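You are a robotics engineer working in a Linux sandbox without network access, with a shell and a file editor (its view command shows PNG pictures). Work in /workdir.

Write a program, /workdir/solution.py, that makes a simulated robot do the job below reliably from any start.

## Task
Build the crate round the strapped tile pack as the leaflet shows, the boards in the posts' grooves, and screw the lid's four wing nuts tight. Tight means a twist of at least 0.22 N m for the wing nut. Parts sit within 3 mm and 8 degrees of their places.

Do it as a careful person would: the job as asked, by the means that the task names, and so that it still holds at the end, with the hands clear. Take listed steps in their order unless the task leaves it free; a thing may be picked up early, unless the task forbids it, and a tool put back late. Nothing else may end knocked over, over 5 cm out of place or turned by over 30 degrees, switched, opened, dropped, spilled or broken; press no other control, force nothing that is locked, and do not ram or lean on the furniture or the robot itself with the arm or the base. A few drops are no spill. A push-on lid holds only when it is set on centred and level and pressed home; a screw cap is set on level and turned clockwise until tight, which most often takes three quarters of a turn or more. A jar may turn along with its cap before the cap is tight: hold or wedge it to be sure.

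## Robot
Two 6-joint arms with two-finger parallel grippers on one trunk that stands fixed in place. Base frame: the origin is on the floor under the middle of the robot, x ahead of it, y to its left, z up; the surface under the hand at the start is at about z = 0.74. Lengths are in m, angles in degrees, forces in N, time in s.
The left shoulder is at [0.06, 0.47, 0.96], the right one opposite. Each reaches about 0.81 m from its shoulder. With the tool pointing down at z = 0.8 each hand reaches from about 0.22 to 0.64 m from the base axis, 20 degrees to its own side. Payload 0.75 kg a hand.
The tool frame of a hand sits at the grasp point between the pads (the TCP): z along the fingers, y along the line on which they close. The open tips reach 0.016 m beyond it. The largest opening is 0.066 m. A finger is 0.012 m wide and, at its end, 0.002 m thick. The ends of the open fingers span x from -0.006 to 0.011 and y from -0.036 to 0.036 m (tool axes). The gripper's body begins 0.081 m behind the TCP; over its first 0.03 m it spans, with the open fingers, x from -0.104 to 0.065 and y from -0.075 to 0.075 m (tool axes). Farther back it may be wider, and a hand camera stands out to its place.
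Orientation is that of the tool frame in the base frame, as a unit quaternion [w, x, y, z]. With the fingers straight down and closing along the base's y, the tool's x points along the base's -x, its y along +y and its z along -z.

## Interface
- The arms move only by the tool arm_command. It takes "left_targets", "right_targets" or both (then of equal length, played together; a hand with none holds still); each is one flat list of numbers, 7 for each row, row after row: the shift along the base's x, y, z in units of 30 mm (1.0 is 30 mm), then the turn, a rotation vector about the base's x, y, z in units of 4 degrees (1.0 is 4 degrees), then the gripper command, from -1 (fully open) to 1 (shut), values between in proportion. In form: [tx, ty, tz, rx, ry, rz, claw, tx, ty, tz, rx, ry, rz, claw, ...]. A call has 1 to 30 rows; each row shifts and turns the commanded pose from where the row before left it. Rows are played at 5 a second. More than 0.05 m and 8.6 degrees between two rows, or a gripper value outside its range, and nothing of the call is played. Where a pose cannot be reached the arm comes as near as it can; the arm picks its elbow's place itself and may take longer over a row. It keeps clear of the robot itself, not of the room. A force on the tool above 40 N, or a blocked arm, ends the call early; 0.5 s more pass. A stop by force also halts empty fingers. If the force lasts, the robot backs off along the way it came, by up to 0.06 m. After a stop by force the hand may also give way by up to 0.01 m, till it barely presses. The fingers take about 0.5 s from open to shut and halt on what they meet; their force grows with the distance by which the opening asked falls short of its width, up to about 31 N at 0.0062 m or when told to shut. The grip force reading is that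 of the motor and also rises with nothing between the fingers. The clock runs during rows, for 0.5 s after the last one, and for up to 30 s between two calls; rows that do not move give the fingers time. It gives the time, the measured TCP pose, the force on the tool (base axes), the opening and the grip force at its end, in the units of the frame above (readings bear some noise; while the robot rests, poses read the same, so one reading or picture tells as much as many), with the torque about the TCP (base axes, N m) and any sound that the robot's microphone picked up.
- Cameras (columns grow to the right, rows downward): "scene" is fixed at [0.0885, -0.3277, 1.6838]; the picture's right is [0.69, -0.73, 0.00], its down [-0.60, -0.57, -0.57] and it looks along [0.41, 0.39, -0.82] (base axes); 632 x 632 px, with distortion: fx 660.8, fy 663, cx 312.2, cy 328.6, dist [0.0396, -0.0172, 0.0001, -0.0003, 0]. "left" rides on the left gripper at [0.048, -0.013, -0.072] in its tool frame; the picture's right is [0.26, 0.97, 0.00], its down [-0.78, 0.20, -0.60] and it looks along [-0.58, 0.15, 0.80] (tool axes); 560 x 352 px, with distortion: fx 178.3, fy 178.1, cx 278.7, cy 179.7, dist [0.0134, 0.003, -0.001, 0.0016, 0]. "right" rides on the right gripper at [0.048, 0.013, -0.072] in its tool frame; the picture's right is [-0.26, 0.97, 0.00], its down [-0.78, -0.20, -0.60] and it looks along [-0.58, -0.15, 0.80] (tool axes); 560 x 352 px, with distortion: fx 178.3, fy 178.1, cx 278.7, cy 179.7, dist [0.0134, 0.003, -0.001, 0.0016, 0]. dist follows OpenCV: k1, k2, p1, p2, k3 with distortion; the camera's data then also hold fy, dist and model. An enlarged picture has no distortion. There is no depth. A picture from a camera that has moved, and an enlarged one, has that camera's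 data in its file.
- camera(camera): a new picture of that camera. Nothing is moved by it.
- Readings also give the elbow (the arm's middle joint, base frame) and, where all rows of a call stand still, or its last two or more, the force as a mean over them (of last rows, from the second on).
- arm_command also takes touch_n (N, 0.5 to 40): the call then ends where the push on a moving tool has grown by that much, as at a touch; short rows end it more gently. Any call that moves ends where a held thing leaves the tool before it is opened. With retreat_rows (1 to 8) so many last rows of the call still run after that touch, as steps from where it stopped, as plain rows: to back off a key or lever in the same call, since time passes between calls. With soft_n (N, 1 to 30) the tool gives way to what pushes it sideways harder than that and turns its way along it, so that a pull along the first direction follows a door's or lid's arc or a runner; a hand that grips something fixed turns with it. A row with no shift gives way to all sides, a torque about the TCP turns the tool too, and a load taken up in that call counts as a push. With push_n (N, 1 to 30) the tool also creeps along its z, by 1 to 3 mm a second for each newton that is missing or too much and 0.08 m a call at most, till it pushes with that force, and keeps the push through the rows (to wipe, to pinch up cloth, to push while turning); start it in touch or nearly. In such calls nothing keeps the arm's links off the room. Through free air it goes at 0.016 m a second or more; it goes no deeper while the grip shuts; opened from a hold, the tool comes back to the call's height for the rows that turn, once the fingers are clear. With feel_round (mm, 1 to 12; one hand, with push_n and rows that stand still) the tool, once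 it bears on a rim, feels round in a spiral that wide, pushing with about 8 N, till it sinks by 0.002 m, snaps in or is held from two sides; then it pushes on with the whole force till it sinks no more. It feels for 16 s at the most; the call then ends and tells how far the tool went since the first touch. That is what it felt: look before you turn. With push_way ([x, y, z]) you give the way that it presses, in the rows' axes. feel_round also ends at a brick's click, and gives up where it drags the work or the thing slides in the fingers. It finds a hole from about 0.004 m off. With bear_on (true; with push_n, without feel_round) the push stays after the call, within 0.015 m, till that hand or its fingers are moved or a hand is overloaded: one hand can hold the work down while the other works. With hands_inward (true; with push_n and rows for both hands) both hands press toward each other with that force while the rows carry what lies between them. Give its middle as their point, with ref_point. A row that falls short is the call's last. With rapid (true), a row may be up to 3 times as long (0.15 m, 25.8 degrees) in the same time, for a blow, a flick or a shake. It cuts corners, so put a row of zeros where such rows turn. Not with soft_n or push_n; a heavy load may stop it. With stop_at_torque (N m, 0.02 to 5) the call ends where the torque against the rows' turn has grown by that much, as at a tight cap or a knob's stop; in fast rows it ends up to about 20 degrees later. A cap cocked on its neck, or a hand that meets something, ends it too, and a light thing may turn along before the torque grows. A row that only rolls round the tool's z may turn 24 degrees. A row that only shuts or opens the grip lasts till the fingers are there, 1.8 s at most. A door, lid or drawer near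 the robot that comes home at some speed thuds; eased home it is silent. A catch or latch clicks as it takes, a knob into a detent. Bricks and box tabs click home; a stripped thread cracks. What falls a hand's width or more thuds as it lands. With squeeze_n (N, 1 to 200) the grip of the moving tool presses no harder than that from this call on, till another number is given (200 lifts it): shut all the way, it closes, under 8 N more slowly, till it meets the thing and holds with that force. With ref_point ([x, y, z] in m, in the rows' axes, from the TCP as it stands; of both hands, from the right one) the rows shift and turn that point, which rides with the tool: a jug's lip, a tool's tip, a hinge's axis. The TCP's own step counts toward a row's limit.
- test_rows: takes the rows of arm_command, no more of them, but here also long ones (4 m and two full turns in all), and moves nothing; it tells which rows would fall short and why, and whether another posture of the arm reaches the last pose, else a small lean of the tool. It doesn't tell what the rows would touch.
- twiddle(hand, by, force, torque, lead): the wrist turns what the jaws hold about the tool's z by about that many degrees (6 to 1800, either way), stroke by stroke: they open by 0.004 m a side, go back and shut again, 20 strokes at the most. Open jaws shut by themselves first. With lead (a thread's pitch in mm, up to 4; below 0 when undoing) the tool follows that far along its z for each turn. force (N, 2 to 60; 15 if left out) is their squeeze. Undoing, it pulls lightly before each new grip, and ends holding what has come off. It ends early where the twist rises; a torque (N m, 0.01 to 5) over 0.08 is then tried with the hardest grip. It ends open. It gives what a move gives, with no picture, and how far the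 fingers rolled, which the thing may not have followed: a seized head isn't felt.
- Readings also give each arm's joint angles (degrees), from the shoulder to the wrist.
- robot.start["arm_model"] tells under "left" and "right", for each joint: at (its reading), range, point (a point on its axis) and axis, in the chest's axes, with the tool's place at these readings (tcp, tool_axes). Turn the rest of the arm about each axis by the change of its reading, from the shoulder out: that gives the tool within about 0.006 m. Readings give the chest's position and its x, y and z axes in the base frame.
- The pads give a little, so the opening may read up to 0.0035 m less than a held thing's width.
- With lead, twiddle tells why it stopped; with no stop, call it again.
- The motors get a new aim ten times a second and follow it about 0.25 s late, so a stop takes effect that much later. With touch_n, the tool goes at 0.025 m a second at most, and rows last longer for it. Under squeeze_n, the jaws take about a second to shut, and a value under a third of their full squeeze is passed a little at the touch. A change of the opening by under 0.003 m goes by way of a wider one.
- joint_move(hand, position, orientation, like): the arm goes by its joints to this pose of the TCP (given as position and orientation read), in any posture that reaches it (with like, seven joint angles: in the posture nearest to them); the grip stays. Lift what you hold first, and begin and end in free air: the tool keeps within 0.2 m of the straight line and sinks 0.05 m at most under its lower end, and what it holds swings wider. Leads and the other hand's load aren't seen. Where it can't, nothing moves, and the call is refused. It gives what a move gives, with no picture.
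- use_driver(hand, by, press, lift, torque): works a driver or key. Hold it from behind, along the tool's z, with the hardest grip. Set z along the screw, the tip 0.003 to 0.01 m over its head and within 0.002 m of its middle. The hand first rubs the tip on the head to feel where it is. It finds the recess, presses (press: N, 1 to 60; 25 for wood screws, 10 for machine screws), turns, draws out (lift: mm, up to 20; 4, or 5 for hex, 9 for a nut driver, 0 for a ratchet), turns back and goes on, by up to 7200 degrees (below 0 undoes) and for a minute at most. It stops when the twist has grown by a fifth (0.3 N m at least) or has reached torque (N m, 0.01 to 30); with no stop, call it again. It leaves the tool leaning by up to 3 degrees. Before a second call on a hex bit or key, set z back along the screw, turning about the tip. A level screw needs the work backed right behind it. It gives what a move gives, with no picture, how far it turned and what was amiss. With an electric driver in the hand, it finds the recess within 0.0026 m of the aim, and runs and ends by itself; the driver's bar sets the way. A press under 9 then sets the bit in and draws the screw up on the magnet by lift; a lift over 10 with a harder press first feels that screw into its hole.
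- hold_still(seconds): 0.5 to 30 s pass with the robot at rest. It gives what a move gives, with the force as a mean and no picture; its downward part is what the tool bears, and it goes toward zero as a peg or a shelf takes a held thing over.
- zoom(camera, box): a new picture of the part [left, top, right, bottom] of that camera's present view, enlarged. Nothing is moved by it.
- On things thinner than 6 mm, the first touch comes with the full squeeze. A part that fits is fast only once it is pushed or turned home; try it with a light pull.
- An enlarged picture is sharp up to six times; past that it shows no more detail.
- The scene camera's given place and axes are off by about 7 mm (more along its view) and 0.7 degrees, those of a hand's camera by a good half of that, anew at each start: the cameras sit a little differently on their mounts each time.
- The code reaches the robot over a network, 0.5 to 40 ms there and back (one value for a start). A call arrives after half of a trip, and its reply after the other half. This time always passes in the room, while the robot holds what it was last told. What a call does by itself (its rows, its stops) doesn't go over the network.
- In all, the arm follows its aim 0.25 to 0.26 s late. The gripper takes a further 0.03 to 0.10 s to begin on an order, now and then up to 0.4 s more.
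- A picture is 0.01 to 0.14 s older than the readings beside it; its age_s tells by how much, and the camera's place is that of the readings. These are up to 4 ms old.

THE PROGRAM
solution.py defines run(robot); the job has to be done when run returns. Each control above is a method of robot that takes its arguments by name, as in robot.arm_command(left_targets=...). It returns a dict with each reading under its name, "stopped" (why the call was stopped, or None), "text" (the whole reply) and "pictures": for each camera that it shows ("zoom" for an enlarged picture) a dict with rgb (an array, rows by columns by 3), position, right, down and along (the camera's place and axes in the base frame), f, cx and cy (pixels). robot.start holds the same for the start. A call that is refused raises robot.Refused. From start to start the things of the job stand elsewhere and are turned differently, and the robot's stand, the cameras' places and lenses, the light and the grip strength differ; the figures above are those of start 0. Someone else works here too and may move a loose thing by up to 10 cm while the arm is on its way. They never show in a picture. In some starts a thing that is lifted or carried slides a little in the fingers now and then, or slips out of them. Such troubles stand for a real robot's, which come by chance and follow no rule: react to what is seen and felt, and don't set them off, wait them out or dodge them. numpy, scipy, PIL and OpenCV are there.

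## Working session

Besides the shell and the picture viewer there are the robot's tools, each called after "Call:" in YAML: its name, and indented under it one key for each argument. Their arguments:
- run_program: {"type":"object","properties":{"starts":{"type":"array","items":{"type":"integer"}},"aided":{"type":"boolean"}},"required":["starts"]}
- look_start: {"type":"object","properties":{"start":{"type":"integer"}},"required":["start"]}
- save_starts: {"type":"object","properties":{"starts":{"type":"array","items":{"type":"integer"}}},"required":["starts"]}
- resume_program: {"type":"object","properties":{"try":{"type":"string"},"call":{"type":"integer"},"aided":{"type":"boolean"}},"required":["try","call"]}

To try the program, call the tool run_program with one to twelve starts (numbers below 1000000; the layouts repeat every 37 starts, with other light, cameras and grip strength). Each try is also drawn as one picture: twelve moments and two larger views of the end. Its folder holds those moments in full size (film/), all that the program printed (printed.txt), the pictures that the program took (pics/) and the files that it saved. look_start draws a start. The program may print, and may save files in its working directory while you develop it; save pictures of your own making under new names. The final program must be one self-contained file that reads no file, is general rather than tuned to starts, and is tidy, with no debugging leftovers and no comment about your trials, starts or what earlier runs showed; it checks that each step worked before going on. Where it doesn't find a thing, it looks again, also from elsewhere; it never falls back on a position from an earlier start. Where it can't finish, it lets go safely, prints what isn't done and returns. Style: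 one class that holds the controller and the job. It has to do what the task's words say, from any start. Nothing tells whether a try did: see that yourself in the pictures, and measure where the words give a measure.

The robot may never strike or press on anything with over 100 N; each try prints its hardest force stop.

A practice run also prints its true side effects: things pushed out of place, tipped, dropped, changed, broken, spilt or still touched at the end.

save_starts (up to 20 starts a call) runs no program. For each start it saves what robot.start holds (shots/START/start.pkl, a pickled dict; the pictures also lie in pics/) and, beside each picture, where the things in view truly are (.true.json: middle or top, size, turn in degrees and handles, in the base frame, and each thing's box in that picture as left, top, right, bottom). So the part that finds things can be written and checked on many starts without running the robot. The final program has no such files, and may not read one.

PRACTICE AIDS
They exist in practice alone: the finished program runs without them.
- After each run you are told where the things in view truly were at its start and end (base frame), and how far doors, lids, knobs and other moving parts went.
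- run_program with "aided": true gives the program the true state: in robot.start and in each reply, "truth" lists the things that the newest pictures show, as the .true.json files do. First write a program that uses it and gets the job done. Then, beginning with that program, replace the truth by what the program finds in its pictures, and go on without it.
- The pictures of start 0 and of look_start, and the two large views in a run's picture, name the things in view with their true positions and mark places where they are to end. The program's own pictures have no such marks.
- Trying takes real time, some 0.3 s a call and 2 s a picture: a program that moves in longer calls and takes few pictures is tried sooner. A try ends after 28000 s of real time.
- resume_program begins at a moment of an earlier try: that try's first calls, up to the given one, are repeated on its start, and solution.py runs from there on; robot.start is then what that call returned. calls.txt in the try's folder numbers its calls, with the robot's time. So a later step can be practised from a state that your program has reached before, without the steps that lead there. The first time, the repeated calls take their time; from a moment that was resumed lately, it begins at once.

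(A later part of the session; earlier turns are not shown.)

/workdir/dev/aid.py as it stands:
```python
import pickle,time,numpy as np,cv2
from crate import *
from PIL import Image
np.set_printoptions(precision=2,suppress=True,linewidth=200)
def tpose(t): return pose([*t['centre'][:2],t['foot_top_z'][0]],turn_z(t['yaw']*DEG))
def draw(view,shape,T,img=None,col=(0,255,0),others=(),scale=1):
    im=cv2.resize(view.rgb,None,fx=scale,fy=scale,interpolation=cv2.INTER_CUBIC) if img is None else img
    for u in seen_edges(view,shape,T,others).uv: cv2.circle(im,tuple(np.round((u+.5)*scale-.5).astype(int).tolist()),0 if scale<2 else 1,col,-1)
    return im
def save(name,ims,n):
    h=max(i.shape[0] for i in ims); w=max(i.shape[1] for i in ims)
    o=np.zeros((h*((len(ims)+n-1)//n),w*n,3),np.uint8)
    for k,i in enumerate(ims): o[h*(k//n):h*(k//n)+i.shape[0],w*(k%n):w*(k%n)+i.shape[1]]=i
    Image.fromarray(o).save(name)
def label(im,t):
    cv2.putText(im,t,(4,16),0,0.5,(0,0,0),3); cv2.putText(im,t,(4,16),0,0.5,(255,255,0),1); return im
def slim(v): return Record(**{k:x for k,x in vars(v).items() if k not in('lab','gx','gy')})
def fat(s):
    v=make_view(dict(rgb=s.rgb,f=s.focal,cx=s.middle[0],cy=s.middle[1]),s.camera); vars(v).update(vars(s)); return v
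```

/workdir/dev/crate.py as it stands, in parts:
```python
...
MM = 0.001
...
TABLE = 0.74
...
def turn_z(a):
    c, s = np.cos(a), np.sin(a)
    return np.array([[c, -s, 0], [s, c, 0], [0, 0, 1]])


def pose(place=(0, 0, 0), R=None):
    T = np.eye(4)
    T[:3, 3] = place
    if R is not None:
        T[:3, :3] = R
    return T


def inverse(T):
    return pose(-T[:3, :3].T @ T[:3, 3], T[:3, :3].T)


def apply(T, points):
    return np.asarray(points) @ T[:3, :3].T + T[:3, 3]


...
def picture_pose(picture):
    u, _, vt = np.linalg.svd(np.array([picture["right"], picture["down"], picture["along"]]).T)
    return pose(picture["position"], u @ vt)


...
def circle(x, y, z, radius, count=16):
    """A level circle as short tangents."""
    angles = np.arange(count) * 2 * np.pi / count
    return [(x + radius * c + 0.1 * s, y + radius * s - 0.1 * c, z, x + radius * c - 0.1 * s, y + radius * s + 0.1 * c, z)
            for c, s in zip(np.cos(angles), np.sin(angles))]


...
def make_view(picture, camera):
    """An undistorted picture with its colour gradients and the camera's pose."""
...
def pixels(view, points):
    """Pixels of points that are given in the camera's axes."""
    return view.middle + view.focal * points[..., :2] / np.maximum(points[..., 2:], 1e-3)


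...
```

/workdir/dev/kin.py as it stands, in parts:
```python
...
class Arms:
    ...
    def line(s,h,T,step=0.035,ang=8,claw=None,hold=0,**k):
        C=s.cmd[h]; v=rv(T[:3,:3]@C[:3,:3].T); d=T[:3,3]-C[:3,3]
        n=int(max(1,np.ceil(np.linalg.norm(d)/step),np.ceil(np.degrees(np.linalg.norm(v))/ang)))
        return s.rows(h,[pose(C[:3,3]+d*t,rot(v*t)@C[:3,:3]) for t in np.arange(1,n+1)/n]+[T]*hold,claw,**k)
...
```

View /workdir/dev/a.png

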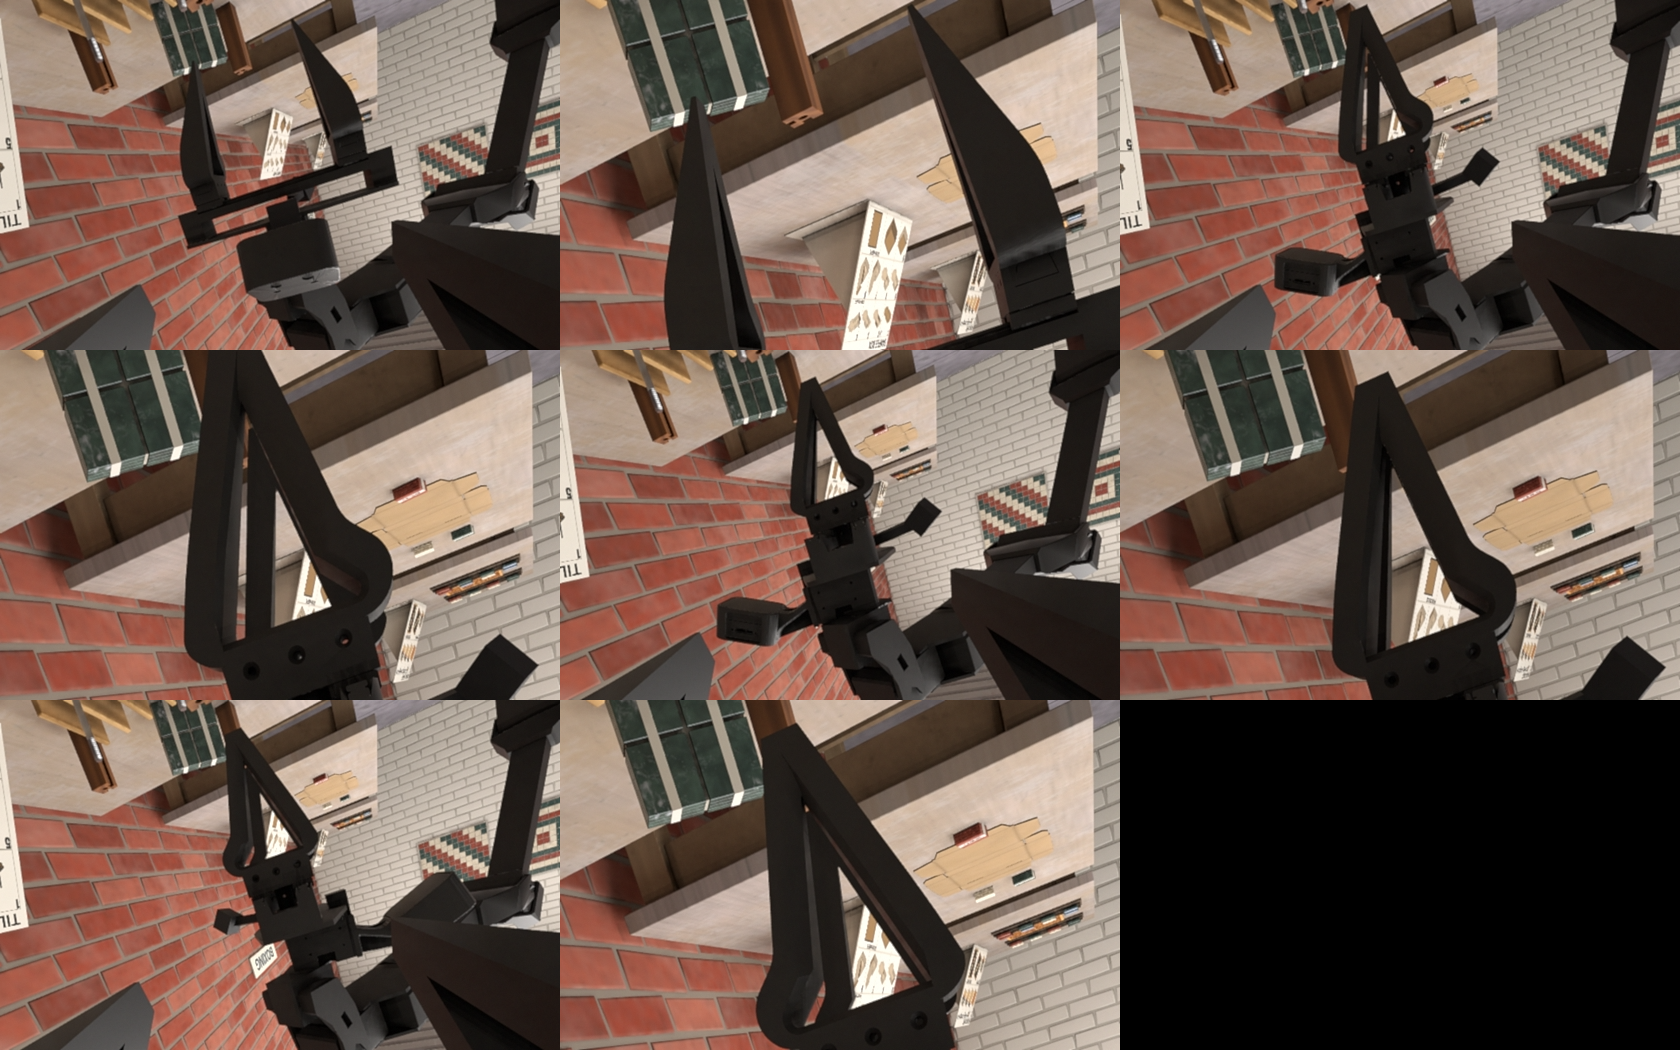

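View /workdir/dev/b.png

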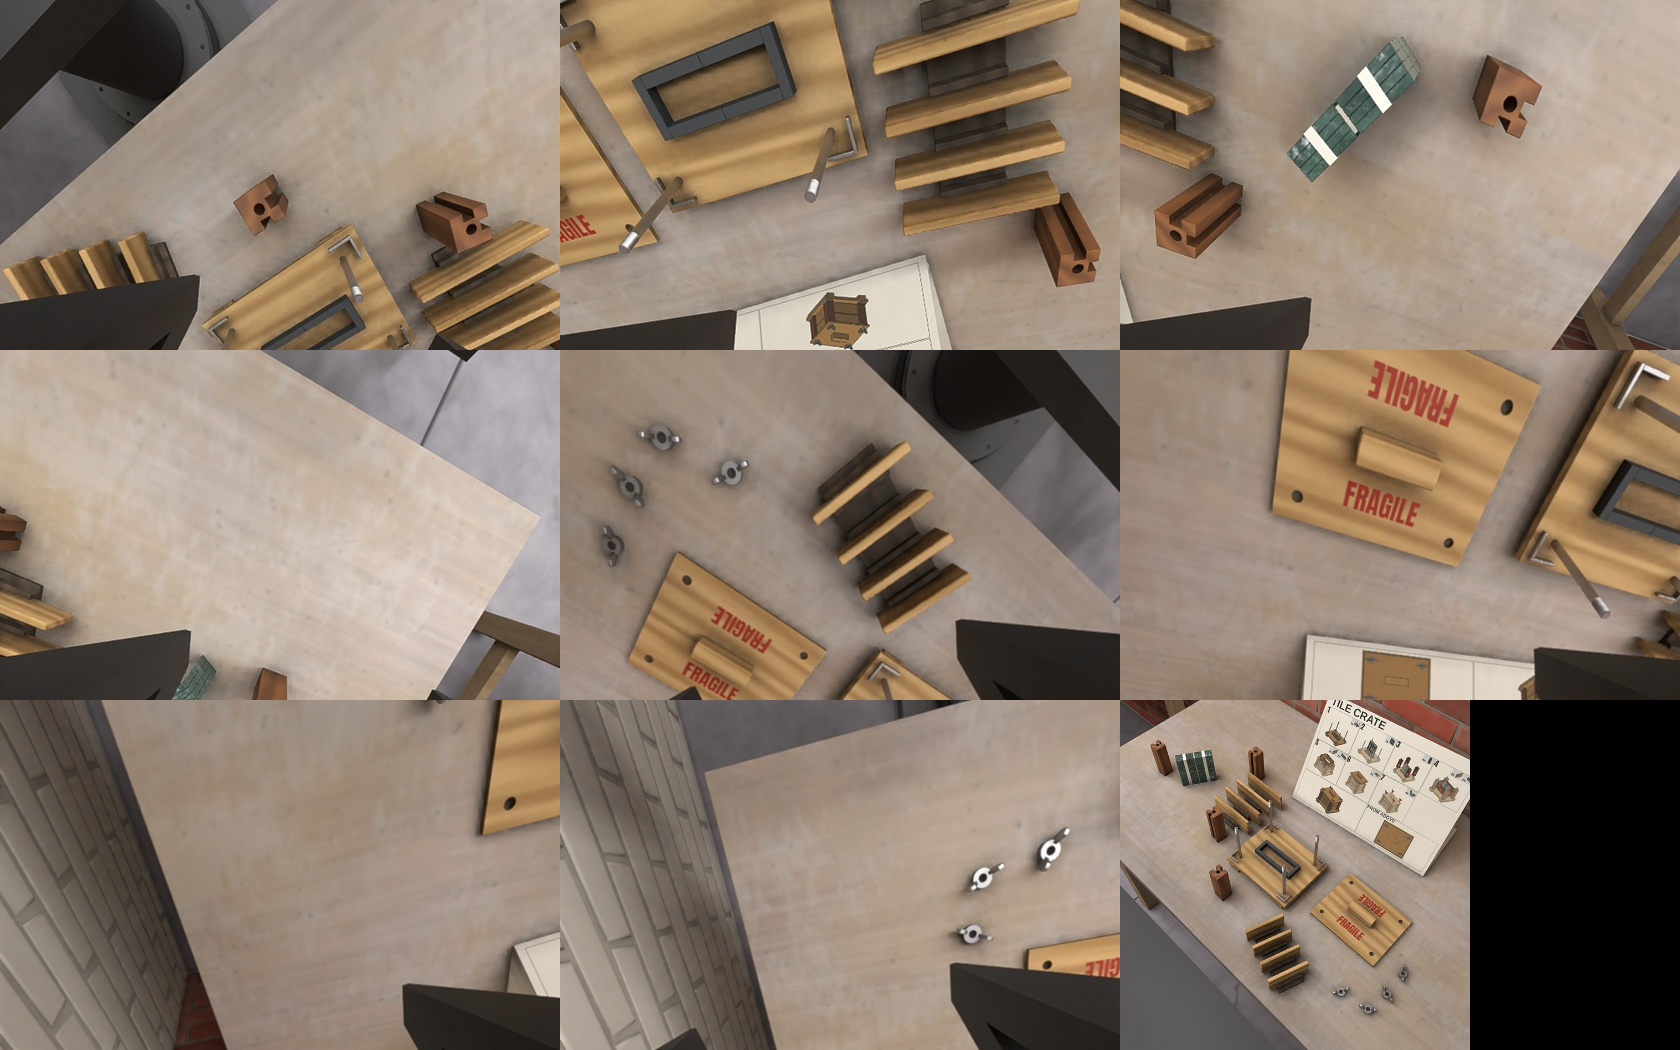

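View /workdir/dev/c.png

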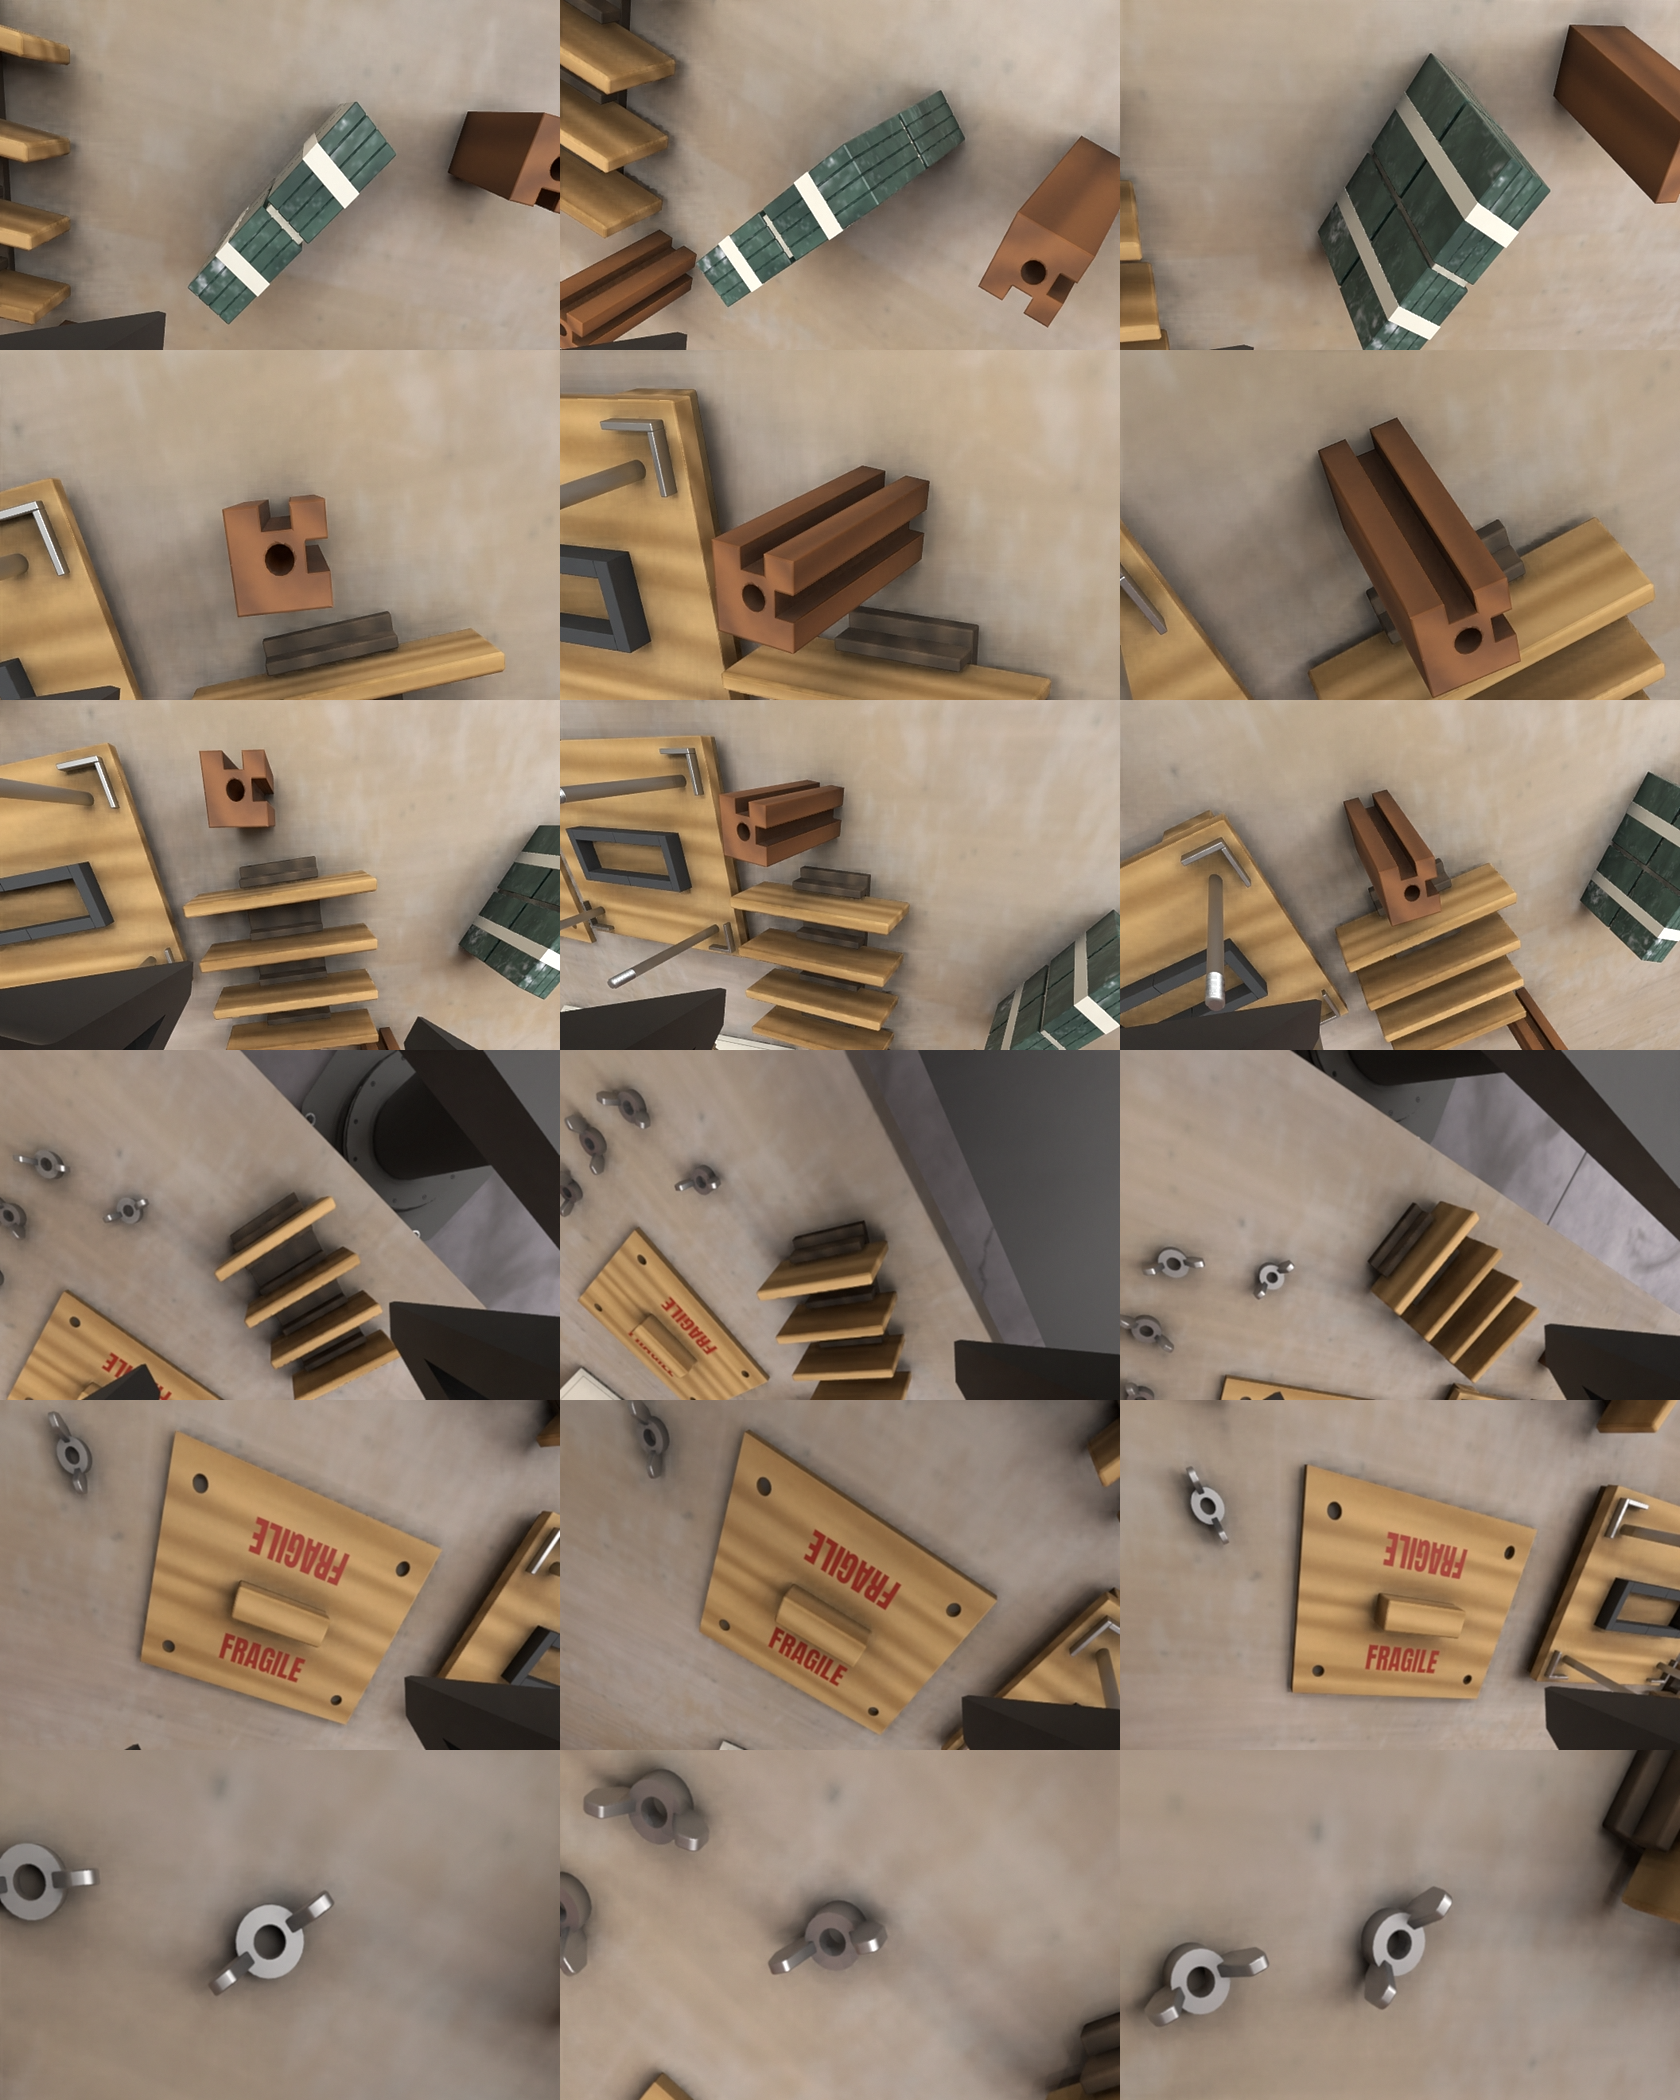

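```bash
cd /workdir/dev; cat >> aid.py <<'EOF'
def rect(view,T,u0,u1,v0,v1,s=4,grid=10,ax=(0,1),at=0):
    """plane of frame T spanned by axes ax, third coordinate = at (mm)"""
    U,V=np.meshgrid(np.arange(u0,u1,1/s),np.arange(v1,v0,-1/s)); P=np.full(U.shape+(3,),float(at)); P[...,ax[0]]=U; P[...,ax[1]]=V
    uv=pixels(view,apply(inverse(view.camera)@T,P*MM)).astype(np.float32)
    im=cv2.remap(view.rgb,uv,None,cv2.INTER_CUBIC)
    if grid:
        for u in range(int(np.ceil(u0/grid))*grid,int(u1),grid):
            for v in range(int(np.ceil(v0/grid))*grid,int(v1),grid):
                cv2.circle(im,(int((u-u0)*s),int((v1-v)*s)),2 if u==0 or v==0 else 1,(0,255,0) if u%50 and v%50 else (0,255,255),-1)
            if u%(2*grid)==0: cv2.putText(im,str(u),(int((u-u0)*s)-8,12),0,0.35,(255,255,0))
        for v in range(int(np.ceil(v0/grid))*grid,int(v1),grid):
            if v%(2*grid)==0: cv2.putText(im,str(v),(0,int((v1-v)*s)+4),0,0.35,(255,255,0))
    return im
EOF
cat > v2.py <<'EOF'
from aid import *
d=pickle.load(open('../runs/013_start0/data.pkl','rb')); g=d['grip']
for v in g: v.rgb=(255*(v.rgb/255.)**0.6).astype(np.uint8); print((inverse(v.tool)@v.camera)[:3,3]/MM,v.gap)
save('a.png',[rect(g[0],g[0].tool,-90,90,-200,30,3,ax=(1,2),at=0),rect(g[4],g[4].tool,-120,80,-200,30,3,ax=(0,2),at=0),rect(g[1],g[1].tool,-70,70,-90,25,4,ax=(1,2),at=0),rect(g[5],g[5].tool,-50,50,-90,25,6,ax=(0,2),at=-5)],2)
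EOF
python v2.py
```

```text
[-280.61  -17.21  -79.21] 0.0659
[-280.61  -17.21  -79.21] 0.0659
[  13.24 -277.34  -80.  ] 0.0659
[  13.24 -277.34  -80.  ] 0.0659
[  13.77 -276.97  -77.94] 0.008
[  13.77 -276.97  -77.94] 0.008
[-14.87 279.64 -69.82] 0.066
[-14.87 279.64 -69.82] 0.066
```

View /workdir/dev/a.png

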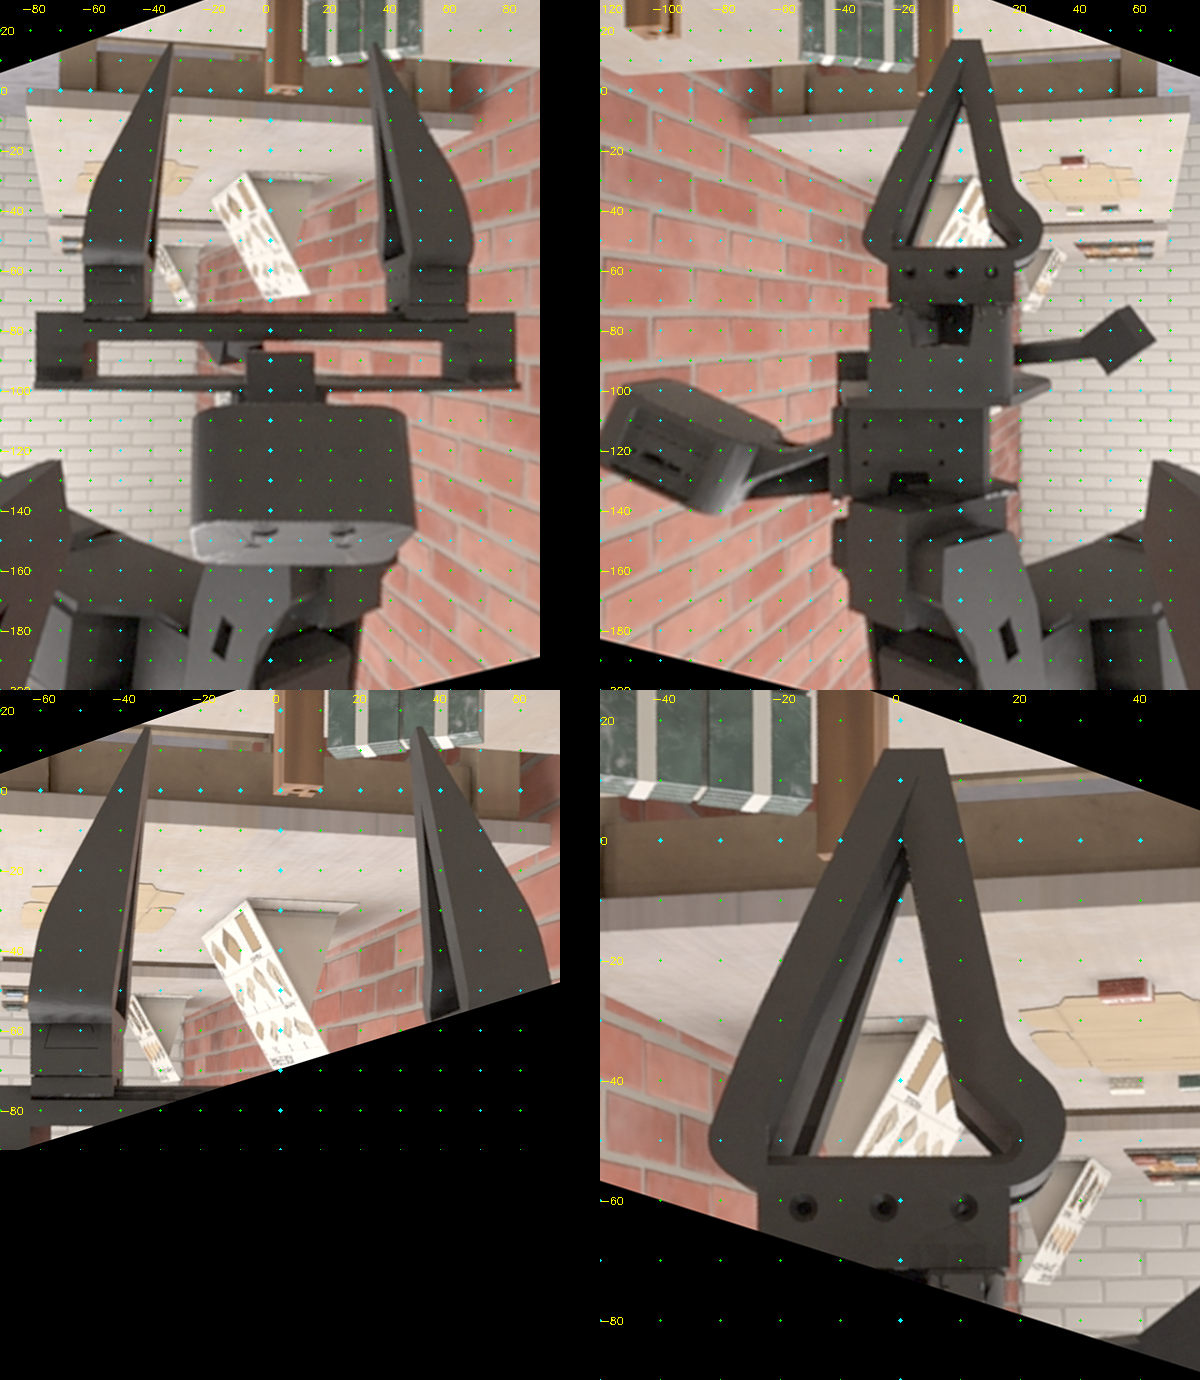

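```bash
cd /workdir/dev; cat > v3.py <<'EOF'
from aid import *
d=pickle.load(open('../runs/013_start0/data.pkl','rb')); c=d['close']
sh=pose([0.003,0.0006,0])
for v in c: print(v.name,v.truth['size'],v.truth['foot_top_z'],(inverse(tpose(v.truth))@v.camera)[:3,3]/MM)
T=lambda i: sh@tpose(c[i].truth)
save('a.png',[rect(c[3],T(3),-25,25,-25,25,10,5,at=104),rect(c[15],T(15),-25,25,-25,25,10,5,at=10),rect(c[0],T(0),-62,62,-62,62,4,at=100),
 rect(c[14],T(14),-100,100,-100,100,2.5,at=8),rect(c[14],T(14),-50,50,-50,50,5,at=32),rect(c[2],T(2),-62,62,-12,112,4,ax=(0,2),at=-12),
 rect(c[4],T(4)@pose([0,0,0]),-62,62,-12,112,4,ax=(0,2),at=15),rect(c[16],T(16),-25,25,-15,35,10,5,ax=(0,2),at=0),rect(c[17],T(17),-25,25,-15,35,10,5,ax=(0,2),at=0)],3)
EOF
python v3.py
```

```text
strapped tile pack [0.099, 0.024, 0.1] [0.74, 0.84] [-33.85 -21.78 321.34]
strapped tile pack [0.099, 0.024, 0.1] [0.74, 0.84] [-179.49    4.77  320.19]
strapped tile pack [0.099, 0.024, 0.1] [0.74, 0.84] [ -74.09 -165.03  318.65]
grooved post [0.03, 0.03, 0.104] [0.74, 0.844] [  6.54  17.92 320.82]
grooved post [0.03, 0.03, 0.104] [0.74, 0.844] [145.28 110.45 320.29]
grooved post [0.03, 0.03, 0.104] [0.74, 0.844] [-45.86 175.04 320.78]
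long side board [0.132, 0.008, 0.052] [0.748, 0.8] [-14.04 -39.27 309.02]
long side board [0.132, 0.008, 0.052] [0.748, 0.8] [-148.74  -99.84  312.94]
long side board [0.132, 0.008, 0.052] [0.748, 0.8] [  35.22 -176.13  311.3 ]
short side board [0.092, 0.008, 0.052] [0.748, 0.8] [ -6.58 -18.3  312.92]
short side board [0.092, 0.008, 0.052] [0.748, 0.8] [-135.46 -117.31  311.37]
short side board [0.092, 0.008, 0.052] [0.748, 0.8] [  54.23 -171.19  314.69]
crate lid [0.19, 0.15, 0.032] [0.74, 0.772] [-46.93  67.23 319.45]
crate lid [0.19, 0.15, 0.032] [0.74, 0.772] [ -3.12 181.35 317.85]
crate lid [0.19, 0.15, 0.032] [0.74, 0.772] [-169.96   65.39  321.9 ]
wing nut [0.038, 0.018, 0.02] [0.74, 0.76] [ -7.26 -17.86 318.31]
wing nut [0.038, 0.018, 0.02] [0.74, 0.76] [-147.06 -105.25  319.69]
wing nut [0.038, 0.018, 0.02] [0.74, 0.76] [  41.84 -174.39  324.  ]
```

View /workdir/dev/a.png

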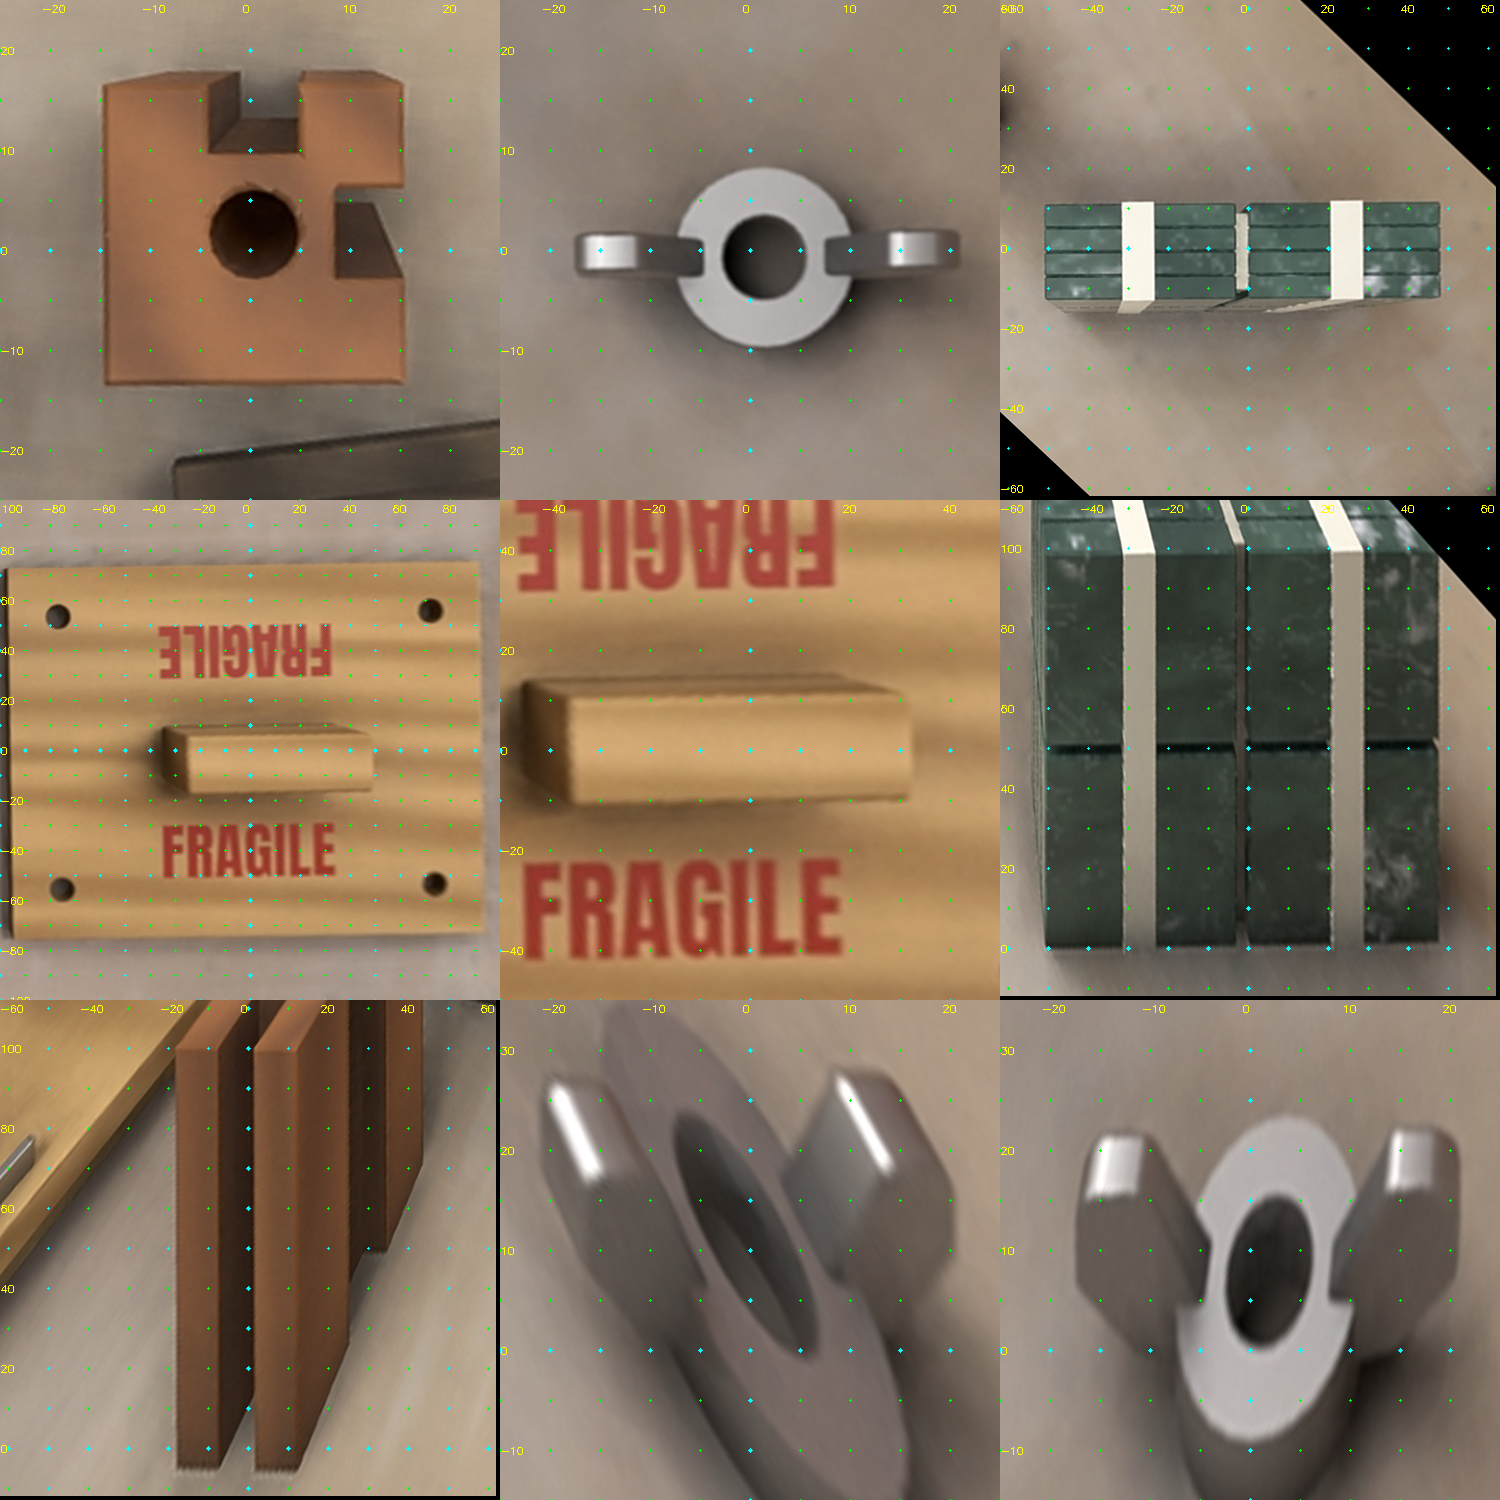

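```bash
cd /workdir/dev; cat > v4.py <<'EOF'
from aid import *
ims=[]
for s in range(37):
    p=pickle.load(open(f'../shots/{s}/start.pkl','rb'))['pictures']['scene']; v=make_view(p,picture_pose(p))
    T=pose([0,0,TABLE],turn_z(-np.pi/2))
    im=rect(v,T,-900,900,100,1150,0.22,0)
    for x in (200,300,600,700,800): cv2.line(im,(0,int((1150-x)*.22)),(400,int((1150-x)*.22)),(0,255,0) if x%200 else (0,255,255),1)
    for y in (-600,0,600): cv2.line(im,(int((y+900)*.22),0),(int((y+900)*.22),300),(0,255,0),1)
    ims.append(label(im,str(s)))
save('a.png',ims,5)
EOF
python v4.py
```

```text
(no output)
```

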